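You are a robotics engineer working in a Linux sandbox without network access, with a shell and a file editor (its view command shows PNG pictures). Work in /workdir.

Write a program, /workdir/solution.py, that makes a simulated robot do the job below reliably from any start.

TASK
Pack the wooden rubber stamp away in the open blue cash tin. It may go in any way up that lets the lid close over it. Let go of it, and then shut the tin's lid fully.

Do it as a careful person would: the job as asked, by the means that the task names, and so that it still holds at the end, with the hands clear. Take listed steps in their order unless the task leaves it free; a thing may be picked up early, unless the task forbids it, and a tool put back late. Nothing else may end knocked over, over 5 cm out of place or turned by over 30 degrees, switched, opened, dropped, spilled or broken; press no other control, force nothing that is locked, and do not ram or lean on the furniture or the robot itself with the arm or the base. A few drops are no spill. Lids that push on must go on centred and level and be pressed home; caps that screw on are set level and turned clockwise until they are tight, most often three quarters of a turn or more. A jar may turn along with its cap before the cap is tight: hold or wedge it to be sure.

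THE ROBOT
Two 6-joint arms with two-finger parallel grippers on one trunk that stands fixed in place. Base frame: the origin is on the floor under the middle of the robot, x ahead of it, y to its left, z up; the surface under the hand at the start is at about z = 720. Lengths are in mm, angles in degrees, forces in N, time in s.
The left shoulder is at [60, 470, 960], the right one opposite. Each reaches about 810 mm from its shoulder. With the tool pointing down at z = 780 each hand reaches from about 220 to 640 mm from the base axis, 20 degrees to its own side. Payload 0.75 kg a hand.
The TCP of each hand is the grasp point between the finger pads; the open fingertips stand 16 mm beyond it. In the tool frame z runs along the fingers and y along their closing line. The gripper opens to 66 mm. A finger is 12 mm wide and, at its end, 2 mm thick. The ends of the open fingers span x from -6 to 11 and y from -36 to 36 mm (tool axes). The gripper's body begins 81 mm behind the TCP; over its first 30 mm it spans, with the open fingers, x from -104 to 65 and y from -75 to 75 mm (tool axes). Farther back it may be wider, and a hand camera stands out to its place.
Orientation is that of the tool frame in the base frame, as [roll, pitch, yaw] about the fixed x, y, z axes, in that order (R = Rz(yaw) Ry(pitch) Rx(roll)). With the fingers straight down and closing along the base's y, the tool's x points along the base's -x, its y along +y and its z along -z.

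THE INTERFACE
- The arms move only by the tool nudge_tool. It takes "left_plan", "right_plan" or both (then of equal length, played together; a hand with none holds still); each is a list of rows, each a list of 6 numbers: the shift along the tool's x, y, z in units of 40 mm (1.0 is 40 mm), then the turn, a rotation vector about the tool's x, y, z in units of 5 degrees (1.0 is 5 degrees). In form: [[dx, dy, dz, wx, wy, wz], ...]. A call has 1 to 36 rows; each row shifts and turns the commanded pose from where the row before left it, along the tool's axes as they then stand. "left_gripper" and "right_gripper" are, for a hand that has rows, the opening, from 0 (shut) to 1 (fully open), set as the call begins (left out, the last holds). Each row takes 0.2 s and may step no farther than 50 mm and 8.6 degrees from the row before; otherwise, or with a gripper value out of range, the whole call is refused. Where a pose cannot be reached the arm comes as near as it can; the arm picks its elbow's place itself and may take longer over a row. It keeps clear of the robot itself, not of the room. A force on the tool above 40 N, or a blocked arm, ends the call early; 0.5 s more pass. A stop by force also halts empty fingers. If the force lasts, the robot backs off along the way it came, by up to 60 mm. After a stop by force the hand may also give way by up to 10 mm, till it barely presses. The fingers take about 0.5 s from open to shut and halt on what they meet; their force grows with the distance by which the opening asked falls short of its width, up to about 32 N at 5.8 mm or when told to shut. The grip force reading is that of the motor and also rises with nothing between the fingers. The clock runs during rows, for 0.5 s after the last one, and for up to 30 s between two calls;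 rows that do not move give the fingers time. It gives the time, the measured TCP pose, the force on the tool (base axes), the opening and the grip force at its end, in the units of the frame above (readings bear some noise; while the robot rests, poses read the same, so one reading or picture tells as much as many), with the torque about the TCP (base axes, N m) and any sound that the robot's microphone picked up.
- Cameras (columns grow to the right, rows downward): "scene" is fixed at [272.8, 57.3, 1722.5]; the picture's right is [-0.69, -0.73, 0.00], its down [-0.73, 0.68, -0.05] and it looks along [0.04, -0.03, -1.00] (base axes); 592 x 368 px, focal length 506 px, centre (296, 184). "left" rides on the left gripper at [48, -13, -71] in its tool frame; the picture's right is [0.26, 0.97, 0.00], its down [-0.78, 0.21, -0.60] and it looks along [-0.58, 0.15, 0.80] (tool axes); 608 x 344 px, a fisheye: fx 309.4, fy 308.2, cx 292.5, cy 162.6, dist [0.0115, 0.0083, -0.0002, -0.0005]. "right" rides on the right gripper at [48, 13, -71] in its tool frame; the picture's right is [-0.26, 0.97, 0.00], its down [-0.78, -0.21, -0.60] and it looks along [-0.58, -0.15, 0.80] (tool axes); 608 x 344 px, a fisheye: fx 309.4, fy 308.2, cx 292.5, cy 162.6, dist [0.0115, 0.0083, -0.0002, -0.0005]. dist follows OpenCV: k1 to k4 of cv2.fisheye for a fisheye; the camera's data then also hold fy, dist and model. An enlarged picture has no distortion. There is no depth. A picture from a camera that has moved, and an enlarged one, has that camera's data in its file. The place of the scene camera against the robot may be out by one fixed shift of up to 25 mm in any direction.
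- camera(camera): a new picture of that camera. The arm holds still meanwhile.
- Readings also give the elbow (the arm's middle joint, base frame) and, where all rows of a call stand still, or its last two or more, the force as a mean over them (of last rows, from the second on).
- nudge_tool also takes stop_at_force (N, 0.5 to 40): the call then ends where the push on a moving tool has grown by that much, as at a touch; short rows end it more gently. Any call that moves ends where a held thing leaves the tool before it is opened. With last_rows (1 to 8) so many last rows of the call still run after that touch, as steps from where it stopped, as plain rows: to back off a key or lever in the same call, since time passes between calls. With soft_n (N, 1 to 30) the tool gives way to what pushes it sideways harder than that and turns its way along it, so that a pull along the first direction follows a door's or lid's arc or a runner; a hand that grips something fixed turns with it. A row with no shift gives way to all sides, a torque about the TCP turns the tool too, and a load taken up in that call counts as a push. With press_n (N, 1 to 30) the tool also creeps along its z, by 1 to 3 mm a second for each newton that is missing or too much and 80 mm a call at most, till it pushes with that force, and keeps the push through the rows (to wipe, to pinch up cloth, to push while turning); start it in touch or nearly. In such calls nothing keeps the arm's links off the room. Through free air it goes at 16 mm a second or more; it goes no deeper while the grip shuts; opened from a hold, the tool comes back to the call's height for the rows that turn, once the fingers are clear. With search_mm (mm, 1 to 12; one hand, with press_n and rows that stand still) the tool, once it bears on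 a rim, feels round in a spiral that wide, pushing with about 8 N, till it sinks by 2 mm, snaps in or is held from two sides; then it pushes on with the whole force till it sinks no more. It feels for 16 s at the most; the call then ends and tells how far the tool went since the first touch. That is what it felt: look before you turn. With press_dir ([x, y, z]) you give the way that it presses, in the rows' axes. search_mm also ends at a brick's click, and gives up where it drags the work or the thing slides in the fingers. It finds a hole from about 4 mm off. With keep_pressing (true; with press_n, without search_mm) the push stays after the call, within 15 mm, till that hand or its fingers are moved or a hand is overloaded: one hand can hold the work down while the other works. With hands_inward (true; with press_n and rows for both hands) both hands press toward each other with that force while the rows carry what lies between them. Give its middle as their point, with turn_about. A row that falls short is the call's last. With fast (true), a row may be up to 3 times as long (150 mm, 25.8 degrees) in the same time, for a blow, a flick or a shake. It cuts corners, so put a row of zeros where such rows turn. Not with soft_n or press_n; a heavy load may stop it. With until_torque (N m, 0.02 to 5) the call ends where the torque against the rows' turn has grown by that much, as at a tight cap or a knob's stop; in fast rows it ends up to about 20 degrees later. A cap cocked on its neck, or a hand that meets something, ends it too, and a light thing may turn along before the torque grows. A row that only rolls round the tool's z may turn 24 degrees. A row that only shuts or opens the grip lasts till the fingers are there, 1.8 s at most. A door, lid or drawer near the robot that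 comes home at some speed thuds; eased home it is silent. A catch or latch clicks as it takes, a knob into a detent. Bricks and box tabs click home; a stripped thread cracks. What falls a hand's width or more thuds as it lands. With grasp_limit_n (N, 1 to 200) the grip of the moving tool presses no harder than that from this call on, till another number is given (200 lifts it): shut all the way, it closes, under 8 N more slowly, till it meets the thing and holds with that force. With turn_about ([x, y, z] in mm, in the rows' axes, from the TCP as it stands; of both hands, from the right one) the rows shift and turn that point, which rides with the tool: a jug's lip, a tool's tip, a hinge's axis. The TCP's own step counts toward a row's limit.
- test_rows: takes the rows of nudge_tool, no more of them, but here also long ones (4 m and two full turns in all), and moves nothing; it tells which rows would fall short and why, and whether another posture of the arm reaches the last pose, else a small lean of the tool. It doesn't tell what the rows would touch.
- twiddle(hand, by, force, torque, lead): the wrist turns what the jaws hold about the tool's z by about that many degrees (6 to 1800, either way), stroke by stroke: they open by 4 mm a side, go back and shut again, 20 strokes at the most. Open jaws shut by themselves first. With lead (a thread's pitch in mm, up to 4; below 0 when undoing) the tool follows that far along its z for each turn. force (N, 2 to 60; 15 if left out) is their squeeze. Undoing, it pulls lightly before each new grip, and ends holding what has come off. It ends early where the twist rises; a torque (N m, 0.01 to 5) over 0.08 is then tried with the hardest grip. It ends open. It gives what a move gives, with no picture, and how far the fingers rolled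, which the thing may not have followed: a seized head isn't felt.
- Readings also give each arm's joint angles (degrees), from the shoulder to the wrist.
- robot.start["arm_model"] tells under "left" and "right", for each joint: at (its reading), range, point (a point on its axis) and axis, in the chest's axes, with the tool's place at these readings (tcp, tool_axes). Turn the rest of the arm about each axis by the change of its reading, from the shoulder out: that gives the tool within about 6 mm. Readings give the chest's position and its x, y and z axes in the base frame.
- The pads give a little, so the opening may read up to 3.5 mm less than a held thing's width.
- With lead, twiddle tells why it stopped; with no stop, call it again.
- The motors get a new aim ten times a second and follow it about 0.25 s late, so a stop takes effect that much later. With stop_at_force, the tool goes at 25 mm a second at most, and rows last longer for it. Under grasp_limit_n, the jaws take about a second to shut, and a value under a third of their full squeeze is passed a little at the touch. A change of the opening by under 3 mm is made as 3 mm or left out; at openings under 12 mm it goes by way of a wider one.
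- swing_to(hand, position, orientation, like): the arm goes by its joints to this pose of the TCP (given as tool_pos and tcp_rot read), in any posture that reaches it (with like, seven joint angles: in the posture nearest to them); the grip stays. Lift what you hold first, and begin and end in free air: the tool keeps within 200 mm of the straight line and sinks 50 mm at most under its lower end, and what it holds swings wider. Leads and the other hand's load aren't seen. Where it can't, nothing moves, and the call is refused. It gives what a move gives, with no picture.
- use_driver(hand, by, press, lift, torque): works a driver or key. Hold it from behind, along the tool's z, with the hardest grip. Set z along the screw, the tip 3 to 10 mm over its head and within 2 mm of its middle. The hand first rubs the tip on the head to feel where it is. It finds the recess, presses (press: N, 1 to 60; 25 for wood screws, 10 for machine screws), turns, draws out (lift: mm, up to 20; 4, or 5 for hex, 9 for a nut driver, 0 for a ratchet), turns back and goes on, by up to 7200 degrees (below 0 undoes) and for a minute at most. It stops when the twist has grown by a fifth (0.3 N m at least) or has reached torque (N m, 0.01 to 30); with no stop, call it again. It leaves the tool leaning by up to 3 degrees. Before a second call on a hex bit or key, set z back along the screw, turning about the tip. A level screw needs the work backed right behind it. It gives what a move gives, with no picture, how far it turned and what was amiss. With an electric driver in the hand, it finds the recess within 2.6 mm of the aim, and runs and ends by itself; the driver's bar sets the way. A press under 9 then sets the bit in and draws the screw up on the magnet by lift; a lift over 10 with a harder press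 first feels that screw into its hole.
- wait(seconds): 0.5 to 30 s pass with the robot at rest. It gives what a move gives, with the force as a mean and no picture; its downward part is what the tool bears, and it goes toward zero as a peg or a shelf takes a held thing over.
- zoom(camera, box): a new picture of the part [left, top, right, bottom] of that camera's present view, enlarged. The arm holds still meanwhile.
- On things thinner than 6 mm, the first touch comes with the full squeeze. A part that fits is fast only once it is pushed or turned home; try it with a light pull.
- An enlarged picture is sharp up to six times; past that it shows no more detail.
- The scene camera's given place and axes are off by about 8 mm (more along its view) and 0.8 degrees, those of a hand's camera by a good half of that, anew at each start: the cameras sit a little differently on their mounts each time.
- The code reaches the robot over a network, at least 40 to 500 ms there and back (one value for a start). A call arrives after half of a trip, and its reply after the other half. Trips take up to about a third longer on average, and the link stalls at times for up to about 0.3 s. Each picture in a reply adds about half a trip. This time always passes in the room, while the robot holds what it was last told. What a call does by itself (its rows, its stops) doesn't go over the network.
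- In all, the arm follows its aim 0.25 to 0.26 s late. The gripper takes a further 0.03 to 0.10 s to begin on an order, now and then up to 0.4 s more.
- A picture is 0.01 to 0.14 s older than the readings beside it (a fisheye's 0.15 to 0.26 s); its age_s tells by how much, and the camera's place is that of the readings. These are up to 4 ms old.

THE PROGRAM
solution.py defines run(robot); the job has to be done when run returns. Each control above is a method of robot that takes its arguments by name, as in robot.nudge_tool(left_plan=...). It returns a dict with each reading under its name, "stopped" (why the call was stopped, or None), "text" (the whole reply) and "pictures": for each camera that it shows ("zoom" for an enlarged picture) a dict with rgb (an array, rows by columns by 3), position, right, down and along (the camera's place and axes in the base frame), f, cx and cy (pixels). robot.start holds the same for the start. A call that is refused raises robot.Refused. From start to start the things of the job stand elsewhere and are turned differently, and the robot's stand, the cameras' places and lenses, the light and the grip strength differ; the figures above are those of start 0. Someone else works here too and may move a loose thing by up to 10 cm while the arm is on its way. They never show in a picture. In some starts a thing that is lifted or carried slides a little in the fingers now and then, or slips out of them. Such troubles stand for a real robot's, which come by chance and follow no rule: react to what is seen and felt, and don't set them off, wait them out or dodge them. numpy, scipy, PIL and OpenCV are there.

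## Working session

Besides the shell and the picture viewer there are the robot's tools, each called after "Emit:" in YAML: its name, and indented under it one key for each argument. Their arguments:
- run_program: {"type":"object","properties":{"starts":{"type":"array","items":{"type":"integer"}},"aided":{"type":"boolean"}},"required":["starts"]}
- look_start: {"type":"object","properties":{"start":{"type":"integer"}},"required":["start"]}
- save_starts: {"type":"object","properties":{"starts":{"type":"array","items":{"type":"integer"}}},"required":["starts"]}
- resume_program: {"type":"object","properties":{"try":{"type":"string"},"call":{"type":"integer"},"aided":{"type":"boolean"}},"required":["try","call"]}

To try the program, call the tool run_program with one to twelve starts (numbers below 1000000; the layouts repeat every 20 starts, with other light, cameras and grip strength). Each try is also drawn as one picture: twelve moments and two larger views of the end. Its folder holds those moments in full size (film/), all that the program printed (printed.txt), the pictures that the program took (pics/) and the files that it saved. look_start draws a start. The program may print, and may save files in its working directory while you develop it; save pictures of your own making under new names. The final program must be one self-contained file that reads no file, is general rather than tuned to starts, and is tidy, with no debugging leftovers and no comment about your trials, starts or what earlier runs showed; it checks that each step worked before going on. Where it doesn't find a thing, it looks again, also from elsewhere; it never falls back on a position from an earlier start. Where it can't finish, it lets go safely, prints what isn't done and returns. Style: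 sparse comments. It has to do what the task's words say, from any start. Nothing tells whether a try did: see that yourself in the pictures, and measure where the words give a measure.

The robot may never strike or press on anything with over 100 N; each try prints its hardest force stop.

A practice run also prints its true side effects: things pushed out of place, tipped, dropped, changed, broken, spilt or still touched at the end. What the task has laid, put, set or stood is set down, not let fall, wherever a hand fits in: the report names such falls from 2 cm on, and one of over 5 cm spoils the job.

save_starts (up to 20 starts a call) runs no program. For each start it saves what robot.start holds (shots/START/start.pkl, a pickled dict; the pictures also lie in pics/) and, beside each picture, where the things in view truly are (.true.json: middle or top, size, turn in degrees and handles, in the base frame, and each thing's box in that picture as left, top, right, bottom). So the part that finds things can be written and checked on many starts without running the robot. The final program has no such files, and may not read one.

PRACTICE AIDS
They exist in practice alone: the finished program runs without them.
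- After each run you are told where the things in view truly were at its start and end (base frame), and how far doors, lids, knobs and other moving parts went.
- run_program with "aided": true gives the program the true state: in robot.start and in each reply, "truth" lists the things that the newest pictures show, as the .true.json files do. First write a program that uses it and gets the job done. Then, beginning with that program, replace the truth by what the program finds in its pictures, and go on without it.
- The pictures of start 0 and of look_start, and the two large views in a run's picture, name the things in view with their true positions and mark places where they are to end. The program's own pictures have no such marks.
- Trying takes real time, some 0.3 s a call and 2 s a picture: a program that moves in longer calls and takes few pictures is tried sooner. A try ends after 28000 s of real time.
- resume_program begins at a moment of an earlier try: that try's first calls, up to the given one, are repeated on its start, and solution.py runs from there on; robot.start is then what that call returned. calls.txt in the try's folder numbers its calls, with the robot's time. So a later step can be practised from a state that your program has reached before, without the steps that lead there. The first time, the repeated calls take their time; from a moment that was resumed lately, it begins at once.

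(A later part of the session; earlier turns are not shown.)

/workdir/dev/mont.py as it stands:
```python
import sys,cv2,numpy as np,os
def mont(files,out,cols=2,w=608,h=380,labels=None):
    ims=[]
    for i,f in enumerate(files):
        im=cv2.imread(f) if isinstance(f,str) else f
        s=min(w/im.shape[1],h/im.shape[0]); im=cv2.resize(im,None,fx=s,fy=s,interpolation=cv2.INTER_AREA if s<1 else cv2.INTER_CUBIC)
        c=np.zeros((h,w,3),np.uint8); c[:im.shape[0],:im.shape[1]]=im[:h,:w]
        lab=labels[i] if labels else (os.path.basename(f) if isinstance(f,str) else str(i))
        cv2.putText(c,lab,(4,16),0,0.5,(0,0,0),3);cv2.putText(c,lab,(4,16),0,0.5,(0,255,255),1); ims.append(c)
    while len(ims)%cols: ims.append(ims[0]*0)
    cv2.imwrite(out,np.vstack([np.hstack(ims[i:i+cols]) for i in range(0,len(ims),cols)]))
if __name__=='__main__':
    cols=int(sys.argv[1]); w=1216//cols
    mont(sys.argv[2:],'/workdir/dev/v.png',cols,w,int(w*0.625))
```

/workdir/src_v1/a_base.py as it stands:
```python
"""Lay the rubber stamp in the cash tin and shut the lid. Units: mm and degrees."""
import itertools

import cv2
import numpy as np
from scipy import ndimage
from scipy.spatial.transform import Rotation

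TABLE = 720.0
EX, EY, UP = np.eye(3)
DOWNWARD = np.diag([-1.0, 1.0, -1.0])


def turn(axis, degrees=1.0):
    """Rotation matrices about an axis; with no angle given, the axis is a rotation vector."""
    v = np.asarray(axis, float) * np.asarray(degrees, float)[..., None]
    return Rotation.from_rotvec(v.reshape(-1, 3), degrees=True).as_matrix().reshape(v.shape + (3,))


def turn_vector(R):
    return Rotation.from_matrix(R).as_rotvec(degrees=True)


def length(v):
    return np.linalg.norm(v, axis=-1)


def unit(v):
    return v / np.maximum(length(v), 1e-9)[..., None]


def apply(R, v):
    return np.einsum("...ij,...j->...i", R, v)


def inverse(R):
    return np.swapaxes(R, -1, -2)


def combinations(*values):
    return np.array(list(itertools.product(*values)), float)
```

Emit:
run_program:
  starts: [14,15,16,17,18,19,27]
  aided: true

```text
start 14: the program ran to its end; ended at 143 s after 75 calls; force stops 0; side effects: none; picture: runs/015_start14/film.png
truly, at the start (base frame, mm): rubber stamp middle [453.0, -40.0, 759.0], turned -120.0 degrees; cash tin top [510.0, 166.0, 724.0], turned -141.0 degrees; cash tin lid middle [428.0, 267.0, 854.0], turned to 105.0 degrees (shut 0.0, open 105.0); cash tin middle [510.0, 166.0, 746.0], turned -141.0 degrees; bench scale tare button middle [464.0, 375.0, 739.0], slid to -0.0 (shut 0.0, open 2.0); dial middle [590.0, -115.0, 768.0], turned to 0.0 degrees (shut 0.0, open 355.0); ink pad middle [510.0, -240.0, 728.0], turned -90.0 degrees; bench scale middle [550.0, 430.0, 729.0], turned -90.0 degrees; kitchen timer middle [590.0, -115.0, 737.0], turned -90.0 degrees
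truly, at the end (base frame, mm): rubber stamp middle [516.0, 141.0, 740.0], turned 118.0 degrees; cash tin top [512.0, 167.0, 724.0], turned -140.0 degrees; cash tin lid middle [514.0, 165.0, 796.0], turned to -0.0 degrees (shut 0.0, open 105.0); bench scale tare button middle [464.0, 375.0, 739.0], slid to -0.0 (shut 0.0, open 2.0)
truly, parts that move: cash tin lid turns from 0 (shut) to 105 (open) degrees: 105 at the start, -0 to 105 on the way, -0 at the end; bench scale tare button slides from 0 (shut) to 2 (open) mm: -0 at the start, -0 to -0 on the way, -0 at the end; dial turns from 0 (shut) to 355 (open) degrees: 0 at the start, 0 to 0 on the way, 0 at the end; desk fan vanes turns from 0 (shut) to 180 (open) degrees: 0 at the start, 0 to 0 on the way, 0 at the end; thermostat dial turns from 0 (shut) to 180 (open) degrees: 0 at the start, 0 to 0 on the way, 0 at the end; desk fan speed dial turns from 0 (shut) to 120 (open) degrees: 0 at the start, 0 to 0 on the way, 0 at the end; printer power key slides from 0 (shut) to 4 (open) mm: -0 at the start, -0 to -0 on the way, -0 at the end; printer print key slides from 0 (shut) to 4 (open) mm: -0 at the start, -0 to -0 on the way, -0 at the end
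Done: the stamp lies in the tin and the lid is shut.

start 15: the program ran to its end; ended at 139 s after 76 calls; force stops 0; side effects: none; picture: runs/015_start15/film.png
truly, at the start (base frame, mm): rubber stamp middle [380.0, -138.0, 759.0], turned 92.0 degrees; cash tin top [522.0, 33.0, 724.0], turned -178.0 degrees; cash tin lid middle [517.0, 163.0, 854.0], turned to 105.0 degrees (shut 0.0, open 105.0); cash tin middle [522.0, 33.0, 746.0], turned -178.0 degrees
truly, at the end (base frame, mm): rubber stamp middle [494.0, 44.0, 740.0], turned -13.0 degrees; cash tin top [524.0, 31.0, 724.0], turned -177.0 degrees; cash tin lid middle [524.0, 28.0, 796.0], turned to -0.0 degrees (shut 0.0, open 105.0)
truly, parts that move: cash tin lid turns from 0 (shut) to 105 (open) degrees: 105 at the start, -0 to 105 on the way, -0 at the end; dial turns from 0 (shut) to 355 (open) degrees: 0 at the start, 0 to 0 on the way, 0 at the end; bench scale tare button slides from 0 (shut) to 2 (open) mm: -0 at the start, -0 to -0 on the way, -0 at the end; thermostat dial turns from 0 (shut) to 180 (open) degrees: 0 at the start, 0 to 0 on the way, 0 at the end
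Done: the stamp lies in the tin and the lid is shut.

start 16: the program ran to its end; ended at 151 s after 73 calls; force stops 0; side effects: none; picture: runs/015_start16/film.png
truly, at the start (base frame, mm): rubber stamp middle [369.0, -199.0, 759.0], turned 90.0 degrees; cash tin top [453.0, 108.0, 724.0], turned -169.0 degrees; cash tin lid middle [429.0, 236.0, 854.0], turned to 105.0 degrees (shut 0.0, open 105.0); cash tin middle [453.0, 108.0, 746.0], turned -169.0 degrees; ink pad middle [510.0, -240.0, 728.0], turned -90.0 degrees; dial middle [590.0, -115.0, 768.0], turned to 0.0 degrees (shut 0.0, open 355.0); kitchen timer middle [590.0, -115.0, 737.0], turned -90.0 degrees; bench scale tare button middle [464.0, 375.0, 739.0], slid to -0.0 (shut 0.0, open 2.0); index card middle [475.0, -395.0, 721.0], turned -83.0 degrees
truly, at the end (base frame, mm): rubber stamp middle [420.0, 112.0, 740.0], turned -64.0 degrees; cash tin top [453.0, 108.0, 724.0], turned -169.0 degrees; cash tin lid middle [454.0, 105.0, 796.0], turned to -0.0 degrees (shut 0.0, open 105.0); bench scale tare button middle [464.0, 375.0, 739.0], slid to -0.0 (shut 0.0, open 2.0)
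truly, parts that move: cash tin lid turns from 0 (shut) to 105 (open) degrees: 105 at the start, -0 to 105 on the way, -0 at the end; dial turns from 0 (shut) to 355 (open) degrees: 0 at the start, 0 to 0 on the way, 0 at the end; bench scale tare button slides from 0 (shut) to 2 (open) mm: -0 at the start, -0 to -0 on the way, -0 at the end; desk fan vanes turns from 0 (shut) to 180 (open) degrees: 0 at the start, 0 to 0 on the way, 0 at the end; thermostat dial turns from 0 (shut) to 180 (open) degrees: 0 at the start, 0 to 0 on the way, 0 at the end; desk fan speed dial turns from 0 (shut) to 120 (open) degrees: 0 at the start, 0 to 0 on the way, 0 at the end
Done: the stamp lies in the tin and the lid is shut.

start 17: the program ran to its end; ended at 231 s after 142 calls; force stops 0; side effects: stamp was dropped, not set down; rubber stamp was let fall 5 cm into its place; picture: runs/015_start17/film.png
truly, at the start (base frame, mm): rubber stamp middle [543.0, -41.0, 759.0], turned 17.0 degrees; cash tin top [483.0, 150.0, 724.0], turned 73.0 degrees; cash tin lid middle [608.0, 112.0, 854.0], turned to 105.0 degrees (shut 0.0, open 105.0); dial middle [590.0, -115.0, 768.0], turned to 0.0 degrees (shut 0.0, open 355.0); cash tin middle [483.0, 150.0, 746.0], turned 73.0 degrees; ink pad middle [510.0, -240.0, 728.0], turned -90.0 degrees; kitchen timer middle [590.0, -115.0, 737.0], turned -90.0 degrees
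truly, at the end (base frame, mm): rubber stamp middle [535.0, -78.0, 742.0], turned 156.0 degrees; cash tin top [483.0, 150.0, 724.0], turned 73.0 degrees; cash tin lid middle [608.0, 112.0, 854.0], turned to 105.0 degrees (shut 0.0, open 105.0); bench scale tare button middle [464.0, 375.0, 739.0], slid to -0.0 (shut 0.0, open 2.0)
truly, parts that move: cash tin lid turns from 0 (shut) to 105 (open) degrees: 105 at the start, 105 to 105 on the way, 105 at the end; dial turns from 0 (shut) to 355 (open) degrees: 0 at the start, 0 to 0 on the way, 0 at the end; bench scale tare button slides from 0 (shut) to 2 (open) mm: -0 at the start, -0 to -0 on the way, -0 at the end; desk fan vanes turns from 0 (shut) to 180 (open) degrees: 0 at the start, 0 to 0 on the way, 0 at the end; thermostat dial turns from 0 (shut) to 180 (open) degrees: 0 at the start, 0 to 0 on the way, 0 at the end; desk fan speed dial turns from 0 (shut) to 120 (open) degrees: 0 at the start, 0 to 0 on the way, 0 at the end; printer print key slides from 0 (shut) to 4 (open) mm: -0 at the start, -0 to -0 on the way, -0 at the end; printer power key slides from 0 (shut) to 4 (open) mm: -0 at the start, -0 to -0 on the way, -0 at the end
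Setback: left arm: stopped in row 9 (left hand): the held thing left the tool; the commanded pose is now the measured one
Setback: neither hand can bring the stamp to the tin
Setback: neither hand can bring the stamp to the tin
Setback: neither hand can bring the stamp to the tin
Setback: neither hand can bring the stamp to the tin
Setback: neither hand can bring the stamp to the tin
Setback: neither hand can bring the stamp to the tin
Setback: neither hand can bring the stamp to the tin
Setback: neither hand can bring the stamp to the tin
Setback: neither hand can bring the stamp to the tin
Setback: neither hand can bring the stamp to the tin
Setback: neither hand can bring the stamp to the tin
Setback: neither hand can bring the stamp to the tin
Setback: neither hand can bring the stamp to the tin
Setback: neither hand can bring the stamp to the tin
Not done: the stamp is not packed in the tin and the lid is not shut.

start 18: the program ran to its end; ended at 204 s after 105 calls; force stops 0; side effects: none; picture: runs/015_start18/film.png
truly, at the start (base frame, mm): rubber stamp middle [504.0, -85.0, 759.0], turned -49.0 degrees; cash tin top [509.0, 125.0, 724.0], turned -163.0 degrees; cash tin lid middle [471.0, 250.0, 854.0], turned to 105.0 degrees (shut 0.0, open 105.0); bench scale tare button middle [514.0, 325.0, 739.0], slid to -0.0 (shut 0.0, open 2.0); cash tin middle [509.0, 125.0, 746.0], turned -163.0 degrees; bench scale middle [600.0, 380.0, 729.0], turned -90.0 degrees
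truly, at the end (base frame, mm): rubber stamp middle [498.0, 132.0, 740.0], turned -57.0 degrees; cash tin lid middle [511.0, 121.0, 796.0], turned to -0.0 degrees (shut 0.0, open 105.0)
truly, parts that move: cash tin lid turns from 0 (shut) to 105 (open) degrees: 105 at the start, -0 to 105 on the way, -0 at the end; bench scale tare button slides from 0 (shut) to 2 (open) mm: -0 at the start, -0 to -0 on the way, -0 at the end; dial turns from 0 (shut) to 355 (open) degrees: 0 at the start, 0 to 0 on the way, 0 at the end; thermostat dial turns from 0 (shut) to 180 (open) degrees: 0 at the start, 0 to 0 on the way, 0 at the end; desk fan speed dial turns from 0 (shut) to 120 (open) degrees: 0 at the start, 0 to 0 on the way, 0 at the end; desk fan vanes turns from 0 (shut) to 180 (open) degrees: 0 at the start, 0 to 0 on the way, 0 at the end
Done: the stamp lies in the tin and the lid is shut.

start 19: the program ran to its end; ended at 140 s after 75 calls; force stops 0; side effects: none; picture: runs/015_start19/film.png
truly, at the start (base frame, mm): rubber stamp middle [449.0, -133.0, 759.0], turned -41.0 degrees; cash tin top [524.0, 150.0, 724.0], turned 91.0 degrees; cash tin lid middle [654.0, 151.0, 854.0], turned to 105.0 degrees (shut 0.0, open 105.0); bench scale tare button middle [464.0, 375.0, 739.0], slid to -0.0 (shut 0.0, open 2.0); cash tin middle [524.0, 150.0, 746.0], turned 91.0 degrees; dial middle [590.0, -115.0, 768.0], turned to 0.0 degrees (shut 0.0, open 355.0); ink pad middle [510.0, -240.0, 728.0], turned -90.0 degrees; kitchen timer middle [590.0, -115.0, 737.0], turned -90.0 degrees; bench scale middle [550.0, 430.0, 729.0], turned -90.0 degrees
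truly, at the end (base frame, mm): rubber stamp middle [554.0, 109.0, 740.0], turned -103.0 degrees; cash tin top [524.0, 150.0, 724.0], turned 90.0 degrees; cash tin lid middle [521.0, 150.0, 796.0], turned to -0.0 degrees (shut 0.0, open 105.0); bench scale tare button middle [464.0, 375.0, 739.0], slid to -0.0 (shut 0.0, open 2.0)
truly, parts that move: cash tin lid turns from 0 (shut) to 105 (open) degrees: 105 at the start, -0 to 105 on the way, -0 at the end; bench scale tare button slides from 0 (shut) to 2 (open) mm: -0 at the start, -0 to -0 on the way, -0 at the end; dial turns from 0 (shut) to 355 (open) degrees: 0 at the start, 0 to 0 on the way, 0 at the end; desk fan vanes turns from 0 (shut) to 180 (open) degrees: 0 at the start, 0 to 0 on the way, 0 at the end; desk fan speed dial turns from 0 (shut) to 120 (open) degrees: 0 at the start, 0 to 0 on the way, 0 at the end; thermostat dial turns from 0 (shut) to 180 (open) degrees: 0 at the start, 0 to 0 on the way, 0 at the end; printer print key slides from 0 (shut) to 4 (open) mm: -0 at the start, -0 to -0 on the way, -0 at the end; propagator vent slides from 0 (shut) to 45 (open) mm: 0 at the start, 0 to 0 on the way, 0 at the end
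Done: the stamp lies in the tin and the lid is shut.

start 27: the program ran to its end; ended at 134 s after 75 calls; force stops 0; side effects: none; picture: runs/015_start27/film.png
truly, at the start (base frame, mm): rubber stamp middle [377.0, -159.0, 759.0], turned -111.0 degrees; cash tin top [421.0, 187.0, 724.0], turned -175.0 degrees; cash tin lid middle [409.0, 317.0, 854.0], turned to 105.0 degrees (shut 0.0, open 105.0); cash tin middle [421.0, 187.0, 746.0], turned -175.0 degrees; dial middle [590.0, -115.0, 768.0], turned to 0.0 degrees (shut 0.0, open 355.0); ink pad middle [510.0, -240.0, 728.0], turned -90.0 degrees; kitchen timer middle [590.0, -115.0, 737.0], turned -90.0 degrees
truly, at the end (base frame, mm): rubber stamp middle [463.0, 210.0, 740.0], turned -101.0 degrees; cash tin top [420.0, 188.0, 724.0], turned -175.0 degrees; cash tin lid middle [420.0, 185.0, 796.0], turned to -0.0 degrees (shut 0.0, open 105.0); bench scale tare button middle [464.0, 375.0, 739.0], slid to -0.0 (shut 0.0, open 2.0)
truly, parts that move: cash tin lid turns from 0 (shut) to 105 (open) degrees: 105 at the start, -0 to 105 on the way, -0 at the end; dial turns from 0 (shut) to 355 (open) degrees: 0 at the start, 0 to 0 on the way, 0 at the end; thermostat dial turns from 0 (shut) to 180 (open) degrees: 0 at the start, 0 to 0 on the way, 0 at the end; desk fan speed dial turns from 0 (shut) to 120 (open) degrees: 0 at the start, 0 to 0 on the way, 0 at the end; bench scale tare button slides from 0 (shut) to 2 (open) mm: -0 at the start, -0 to -0 on the way, -0 at the end
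Done: the stamp lies in the tin and the lid is shut.
```

```bash
cd /workdir && python3 dev/rep.py runs/015_start* | cut -c1-330; grep -n -A32 "^PLAN" runs/015_start17/out.txt | grep -v -- "->" | cut -d- -f2- | sed 's/array//g' | tr -s ' ' | cut -c1-200 | head -34; grep -E "STATE|TRUTH" runs/015_start17/out.txt | sed -n 3,4p;  python3 dev/mont.py 3 $(ls runs/015_start17/d*refit.jpg | head -3) $(ls runs/015_start17/d*stamp.jpg | head -2) runs/015_start17/film/$(ls runs/015_start17/film | sed -n 4p)
```

```text
14 s0.76 pack 2.3L rel2.5 <tilt78 z727> s0.89 lid0.4 5.8° {'thud'} -0.0° -0.0° | refit min 0.84 bad updates []
15 s0.76 pack 3.0R rel2.6 <tilt89 z735> s0.8 lid0.0 7.4° {'thud'} -0.0° -0.0° | refit min 0.84 bad updates []
16 s0.7 pack 3.9R rel3.7 <tilt79 z726> s0.93 lid0.4 7.3° {'thud'} -0.0° -0.0° | refit min 0.84 bad updates []
17 s0.73 relay 1.5R rel1.2 <tilt2 z721> s0.74 pack 1.1L {'stopped in row 9 (left hand)': 'the held thing left the tool; the commanded pose is now the measured one'} [left arm: stopped in row 9 (left hand): the held thing left th] s0.79 [neither hand can bring the stamp to the tin] s0.78 [neither hand can bring the stamp to the t
18 s0.8 relay 1.3R rel1.3 <tilt7 z720> s0.77 pack 1.0L rel0.9 <tilt84 z726> s0.95 lid0.4 7.9° {'thud'} -0.0° -0.0° | refit min 0.83 bad updates []
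19 s0.8 pack 7.0L rel4.6 <tilt70 z726> s0.87 lid1.8 7.0° {'thud'} -0.0° -0.0° | refit min 0.74 bad updates [(0.43, 0.3), (0.43, 0.4)]
27 s0.74 pack 4.6L rel3.1 <tilt77 z726> s0.92 lid3.3 7.0° {'thud'} -0.0° -0.0° | refit min 0.85 bad updates []
93.8]
 mv right 55.5 [523.5 -83. 831.9] F [-9.0, -7.2, 6.4] q [ 32. 39. 90. 82. 24. -100.] op 65.9 
 err [-2.6 0.3 -0.3] [ 0. -0.1 0.5 1. 0.4 -0.7]
update 0 1.0 chi 0.3 [-0. -0.1 0.3 0.1 -0. -0. -0.1]
refit 0.82 0.87 [-1.3 -4.4 -1.5 0.6 -0.2 0.5]
 mv right 58.2 [535.9 -63.2 799.8] F [-11.7, -9.4, 7.3] q [ 34. 46. 84. 83. 22. -100.] op 65.9 
 err [-1.3 0.7 -0.5] [ 0.1 -0. 0.1 0.2 0. 0.3]
refit 0.97 0.86 [ 0. 0.7 -0.2 0.8 0.3 -0.5]
 mv right 60.5 [545.5 -46.6 782.7] F [-12.1, -10.1, 6.7] q [ 35. 51. 77. 80. 22. -96.] op 65.9 
 err [-0.7 -0.3 -1.3] [-0. 0.1 0.1 0.2 0.1 0.1]
 mv right 62.2 [546.5 -45.8 782.7] F [-6.7, -6.6, 6.6] q [ 35. 51. 77. 79. 22. -95.] op 29.2 
opening 29.2
 mv right 64.6 [541.2 -54.7 840.8] F [13.5, 11.4, -10.1] q [ 34. 43. 81. 69. 24. -85.] op 29.2 
 err [0.5 1.8 2.2] [ 0. 0. -0.5 -0.5 0.3 1.1]
refit 0.73 0.87 [-0.8 -1.6 -2.1 7.6 -4.5 1. ]
update 0 1.0 chi 0.2 [-0. -0.1 0.2 0. -0. -0. -0.1]
RELEASE 1.2 [ 35.2 41.8 91.1 60.6 31.9 -95. ]
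 mv right 67.6 [460.5 -75.7 869.6] F [13.4, 9.5, -7.8] q [ 35. 32. 90. 50. 39. -80.] op 29.2 
 err [0.7 0.1 3.3] [-0.1 -0.2 -0.3 -0. 0.5 0.5]
refit 0.76 0.9 [ 0.3 0.2 -0.2 0.6 0.7 -0.9]
update 0 1.0 chi 0.1 [-0. 0.1 -0.1 -0. 0.1 0. -0.1]
 mv right 70.0 [458. -74.3 846.7] F [4.0, 0.6, 4.8] q [ 35. 35. 90. 53. 37. -84.] op 29.2 
 err [-1.8 1.5 0.3] [ 0.1 0.1 -0.2 0.2 0.6 0.1]
 mv right 72.3 [457.3 -75.7 801.8] F [-2.6, -0.4, 4.2] q [ 35. 39. 91. 60. 33. -92.] op 29.2 
 err [-2.5 0.1 -2.6] [ 0.2 0.1 0.5 0.6 -0.3 -0.3]
 mv right 73.3 [457.5 -75.9 801.9] F [-0.6, 0.1, -0.8] q [ 35. 39. 91. 60. 33. -92.] op 29.2 
-
1) [ 53.3 56.2 78.9 -3.3 -21.1 2.6]
 mv left 98.7 [427.8 -28.4 811.5] F [-7.9, 12.6, 7.3] q [ 54. 44. 97. -5. -26. 3.] op 65.9 
 err [-1.6 2.4 -4. ] [-0. 0. 0.4 -0.1 0.3 -0.4]
update 0 1.0 chi 0.1 [-0. 0.3 -0.1 0. 0. -0. -0. ]
refit 0.9 0.91 [-3.1 -0.3 -1.6 0.9 0.3 -0.3]
 mv left 101.4 [443.2 -54.6 786. ] F [-10.2, 15.4, 7.0] q [ 54. 52. 87. -4. -23. 3.] op 65.9 
 err [-1.6 2.6 -5.6] [-0. 0.2 0.4 0.1 0.4 0.2]
STATE tin [486.4 147.3] 73.1 105.2 stamp (array([459.5, -80. , 759.3]), [-0.01, 0.02, 1.0], 36) packed False cpu 14
TRUTH tin [483.0, 150.0, 724.0] 73.0 105.0 stamp [456.0, -74.0, 761.0] 36.0 2 [721.0, 800.0]
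```

View /workdir/dev/v.png

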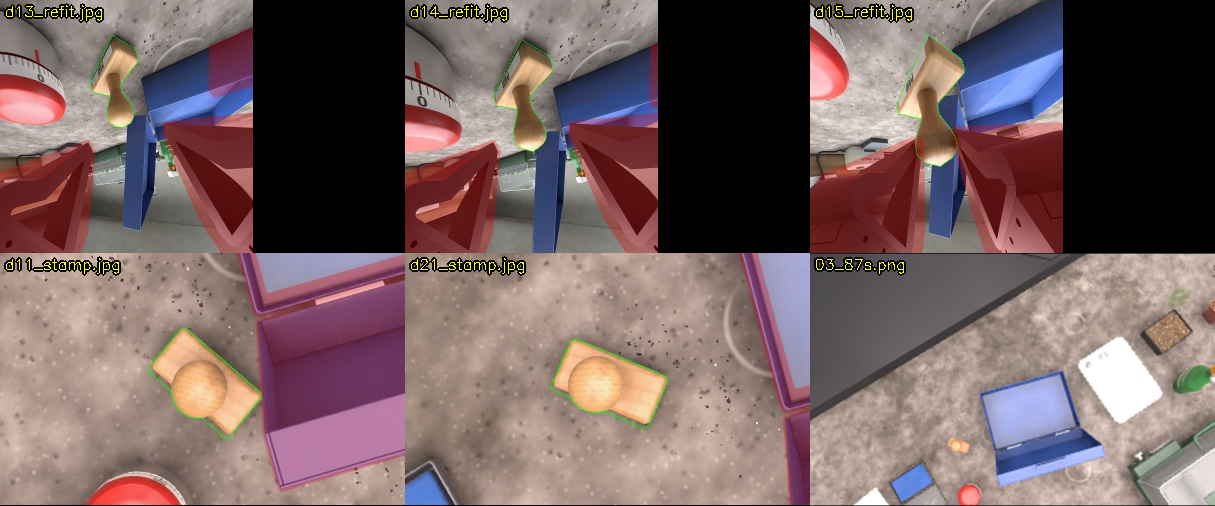

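```bash
cd /workdir && wc -l src/*.py && cat src/a_base.py src/b_shapes.py
```

```text
   44 src/a_base.py
  199 src/b_shapes.py
  270 src/c_vision.py
   91 src/d_belief.py
  373 src/e_plan.py
  137 src/f_arm.py
  437 src/g_job.py
 1551 total
"""Lay the rubber stamp in the cash tin and shut the lid. Units: mm and degrees."""
import contextlib
import itertools

import cv2
import numpy as np
from scipy import ndimage
from scipy.spatial.transform import Rotation

TABLE = 720.0
EX, EY, UP = np.eye(3)
DOWNWARD = np.diag([-1.0, 1.0, -1.0])


def turn(axis, degrees=1.0):
    """Rotation matrices about an axis; with no angle given, the axis is a rotation vector."""
    v = np.asarray(axis, float) * np.asarray(degrees, float)[..., None]
    return Rotation.from_rotvec(v.reshape(-1, 3), degrees=True).as_matrix().reshape(v.shape + (3,))


def turn_vector(R):
    return Rotation.from_matrix(R).as_rotvec(degrees=True)


def length(v):
    return np.linalg.norm(v, axis=-1)


def unit(v):
    return v / np.maximum(length(v), 1e-9)[..., None]


def apply(R, v):
    return np.einsum("...ij,...j->...i", R, v)


def inverse(R):
    return np.swapaxes(R, -1, -2)


def combinations(*values):
    return np.array(list(itertools.product(*values)), float)


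class Box:
    def __init__(self, p, R, x, y, z):
        low, high = np.transpose([x, y, z]).astype(float)
        self.centre, self.R, self.half = p + R @ (low + high) / 2, R, (high - low) / 2

    def corners(self):
        return self.centre + (combinations(*[(-1, 1)] * 3) * self.half) @ self.R.T

    def distance(self, points):
        d = np.abs((points - self.centre) @ self.R) - self.half
        return length(np.maximum(d, 0)) + np.minimum(d.max(-1), 0)


class Tin:
    """Origin under its middle, x along the hinge, y toward the front."""

    HALF_X, HALF_Y, RIM, FLOOR, LID_DEPTH, WIDE_OPEN = 125, 84, 53, 4, 28.5, 105.0
    HINGE = np.array([0, -86.0, 54.0])

    def __init__(self, xy, yaw, angle):
        self.p, self.yaw, self.angle = np.array([xy[0], xy[1], TABLE]), yaw, angle
        self.R = turn(UP, yaw)

    def changed(self, x):
        return Tin(self.p[:2] + x[:2], self.yaw + x[2], self.angle + x[3])

    def lid_frame(self, angle):
        return self.p + self.R @ self.HINGE, self.R @ turn(EX, angle)

    def body(self):
        x, y = self.HALF_X, self.HALF_Y
        return Box(self.p, self.R, (-x, x), (-y, y), (0, self.RIM))

    def walls(self):
        x, y = self.HALF_X, self.HALF_Y
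        spans = [((-x, x), (y - 3, y)), ((-x, x), (-y, 3 - y)),
                 ((x - 3, x), (-y, y)), ((-x, 3 - x), (-y, y))]
        return [Box(self.p, self.R, *span, (0, self.RIM)) for span in spans]

    def lid(self):
        """The shell, its front lip and its handle."""
        frame, x, front = self.lid_frame(self.angle), self.HALF_X, 2 * self.HALF_Y + 2
        return [Box(*frame, (-x, x), (2, front), (0, self.LID_DEPTH)),
                Box(*frame, (-37, 37), (front - 2, front + 7), (3, 9)),
                Box(*frame, (-53, 53), (82, 90), (self.LID_DEPTH, 46))]

    def holds(self, stamp):
        """Whether the stamp is within the walls and low enough for the lid."""
        local = np.abs((stamp.extremes() - self.p) @ self.R).max(0)
        return bool((local < [self.HALF_X + 3, self.HALF_Y + 3, self.RIM + self.LID_DEPTH - 7]).all())

    def parts(self):
        shell, lip, _ = self.lid()
        hinge = Box(*self.lid_frame(self.angle / 2), (-124, 124), (0, 3), (-4, 3))
        return [box.corners() for box in (self.body(), shell, lip, hinge)]

    def corners(self):
        return np.vstack(self.parts())


class Stamp:
    """Origin in the middle of the sole, x along the block, z toward the knob."""

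    KNOB = np.array([0, 0, 62.5])
    PROFILE = [(8.6, 17), (6.9, 30), (8, 39), (13.9, 53), (15.6, 61), (15, 67), (10.7, 73), (0.5, 78)]

    def __init__(self, p, R):
        self.p, self.R = p, R
        self.knob, self.middle = p + R @ self.KNOB, p + 39 * R[:, 2]

    def upright(self):
        return self.R[2, 2] > 0.8

    def grip_point(self):
        """The knob's middle, or a little above it when it lies on the ground."""
        return self.knob if self.upright() else self.knob + 3 * UP

    def approach_opening(self):
        return FULL_OPENING if self.upright() else 52.0

    def seen_from(self, p, R):
        return Stamp(R.T @ (self.p - p), R.T @ self.R)

    def carried_by(self, p, R):
        return Stamp(p + R @ self.p, R @ self.R)

    def changed(self, x):
        """Shifted, and turned about the knob."""
        R = turn(x[3:6]) @ self.R
        return Stamp(self.knob + x[:3] - R @ self.KNOB, R)

    def box(self):
        return Box(self.p, self.R, (-31, 31), (-16, 16), (0, 78))

    def balls(self):
        centres = np.array([self.KNOB, (-18, 0, 10), (18, 0, 10)])
        return np.column_stack([self.p + centres @ self.R.T, (16, 21, 21)])

    def extremes(self):
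        ring = 15.6 * turn(UP, np.arange(0, 360, 30))[:, :, 0] + self.KNOB
        block, sole = combinations((-31, 31), (-16, 16), (4, 17)), combinations((-28, 28), (-13, 13), [0])
        return self.p + np.vstack([block, sole, ring, 78 * UP]) @ self.R.T

    def shift_from(self, other):
        return length(self.extremes() - other.extremes()).max()

    def lowest(self):
        return self.extremes()[:, 2].min()

    def parts(self):
        around = turn(UP, np.arange(0, 360, 15))[:, :, 0]
        rings = [r * around + z * UP for r, z in self.PROFILE]
        cube = combinations(*[(-1, 1)] * 3)
        block = [cube * ([29.2, 14.2, 4.6] + 1.8 * e) + 10.4 * UP for e in np.eye(3)]
        block.append(combinations((-29, 29), (-13.6, 13.6), [0]))
        return [self.p + np.vstack(part) @ self.R.T for part in (block, rings[:2], rings[1:3], rings[2:])]


NAMES = {1: "right", -1: "left"}
SHOULDER = np.array([60.0, -470.0, 960.0])
UPPER_ARM, FOREARM, HAND = np.array([60.0, 0, 300.0]), 300.0, 200.0
JOINT_LOW = np.array([-60, -80, 24, -170, -95, -170.0])
JOINT_HIGH = np.array([110, 67, 165, 170, 108, 170.0])
FULL_OPENING = 66.0
# Spans in x and in y (from the gripping face) at some z, in tool axes.
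FINGER_SECTIONS = [((-1.2, 8.4), (0.4, 2), 16), ((-11.5, 14.7), (3, 14), -14),
                   ((-25, 28), (2, 26), -45), ((-20, 23), (2, 27), -66)]


def read_pose(reply, name):
    R = Rotation.from_euler("xyz", reply[name + "_tcp_rot"], degrees=True).as_matrix()
    return np.array(reply[name + "_tool_pos"], float), R


def forward(side, q):
    """TCP, tool axes and elbow for joint angles; side is 1 for the right arm, -1 for the left."""
    q = np.moveaxis(np.asarray(q, float), -1, 0)
    R = turn(UP, side * q[0]) @ turn(EY, q[1])
    elbow = SHOULDER * [1, side, 1] + R @ UPPER_ARM
    R = R @ turn(EY, q[2])
    wrist = elbow + FOREARM * R[..., 2]
    R = R @ turn(UP, side * q[3]) @ turn(EY, q[4]) @ turn(UP, side * q[5])
    return wrist + HAND * R[..., 2], R, elbow


def joints_for(side, p, R, bend):
    """Joint angles for a pose, the wrist bent to the side given; NaN when out of reach."""
    w = p - HAND * R[..., 2] - SHOULDER * [1, side, 1]
    d, upper = length(w), length(UPPER_ARM)
    heading = np.degrees(np.arctan2(w[..., 1], w[..., 0]))
    lean = np.degrees(np.arctan2(length(w[..., :2]), w[..., 2]))

    def corner(near, far):
        return np.degrees(np.arccos(np.clip((near ** 2 + d ** 2 - far ** 2) / (2 * near * d), -1, 1)))

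    shoulder = lean - corner(upper, FOREARM) - np.degrees(np.arctan2(UPPER_ARM[0], UPPER_ARM[2]))
    pitch = lean + corner(FOREARM, upper)
    M = inverse(turn(UP, heading) @ turn(EY, pitch)) @ R
    wrist = np.degrees([side * np.arctan2(bend * M[..., 1, 2], bend * M[..., 0, 2]),
                        bend * np.arccos(np.clip(M[..., 2, 2], -1, 1)),
                        side * np.arctan2(bend * M[..., 2, 1], -bend * M[..., 2, 0])])
    q = np.stack([side * heading, shoulder, pitch - shoulder, *wrist], -1)
    return np.where((d < upper + FOREARM)[..., None], q, np.nan)


def nearest_joints(side, p, R, like):
    options = [joints_for(side, p, R, bend) for bend in (1, -1)]
    return min(options, key=lambda q: np.abs(q - like).max())


def joint_room(q):
    return np.nan_to_num(np.minimum(q - JOINT_LOW, JOINT_HIGH - q).min(-1), nan=-99.0)


def finger_balls(opening):
    """Balls (x, y, z, radius) that fill the fingers, in tool axes."""
    sections = [(4, 1, 13, 3), (5, 4, 4, 5), (7, 7, -8, 7), (9, 11, -22, 10), (14, 14, -42, 13),
                (9, 15, -62, 13)]
    return np.array([(sx * x + 1, sy * (opening / 2 + y), z, r)
                     for x, y, z, r in sections for sx in (-1, 1) for sy in (-1, 1)])


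def body_balls(side):
    rail = [(x, y, -85, 17) for x in (-8, 8) for y in np.linspace(-62, 62, 6)]
    camera = [(53, 14 * side, -80, 14), (32, 7 * side, -86, 9)]
    bracket = [(x, y, z, 19) for x, z in ((-80, -122), (-100, -110)) for y in (-10, 10)]
    wrist = [(-55, 0, -125, 16), (-12, 0, -115, 28), (0, 0, -152, 31), (0, 0, -195, 33)]
    return np.array(rail + camera + bracket + wrist, float)


def place_balls(side, q, balls):
    """Centres and radii of the hand's balls and of some along the forearm."""
    p, R, elbow = forward(side, q)
    wrist = (p - HAND * R[..., 2])[..., None, :]
    forearm = wrist + (elbow[..., None, :] - wrist) * np.linspace(0.15, 1, 7)[:, None]
    hand = p[..., None, :] + balls[:, :3] @ inverse(R)
    return np.concatenate([hand, forearm], -2), np.r_[balls[:, 3], np.full(7, 35.0)]
```

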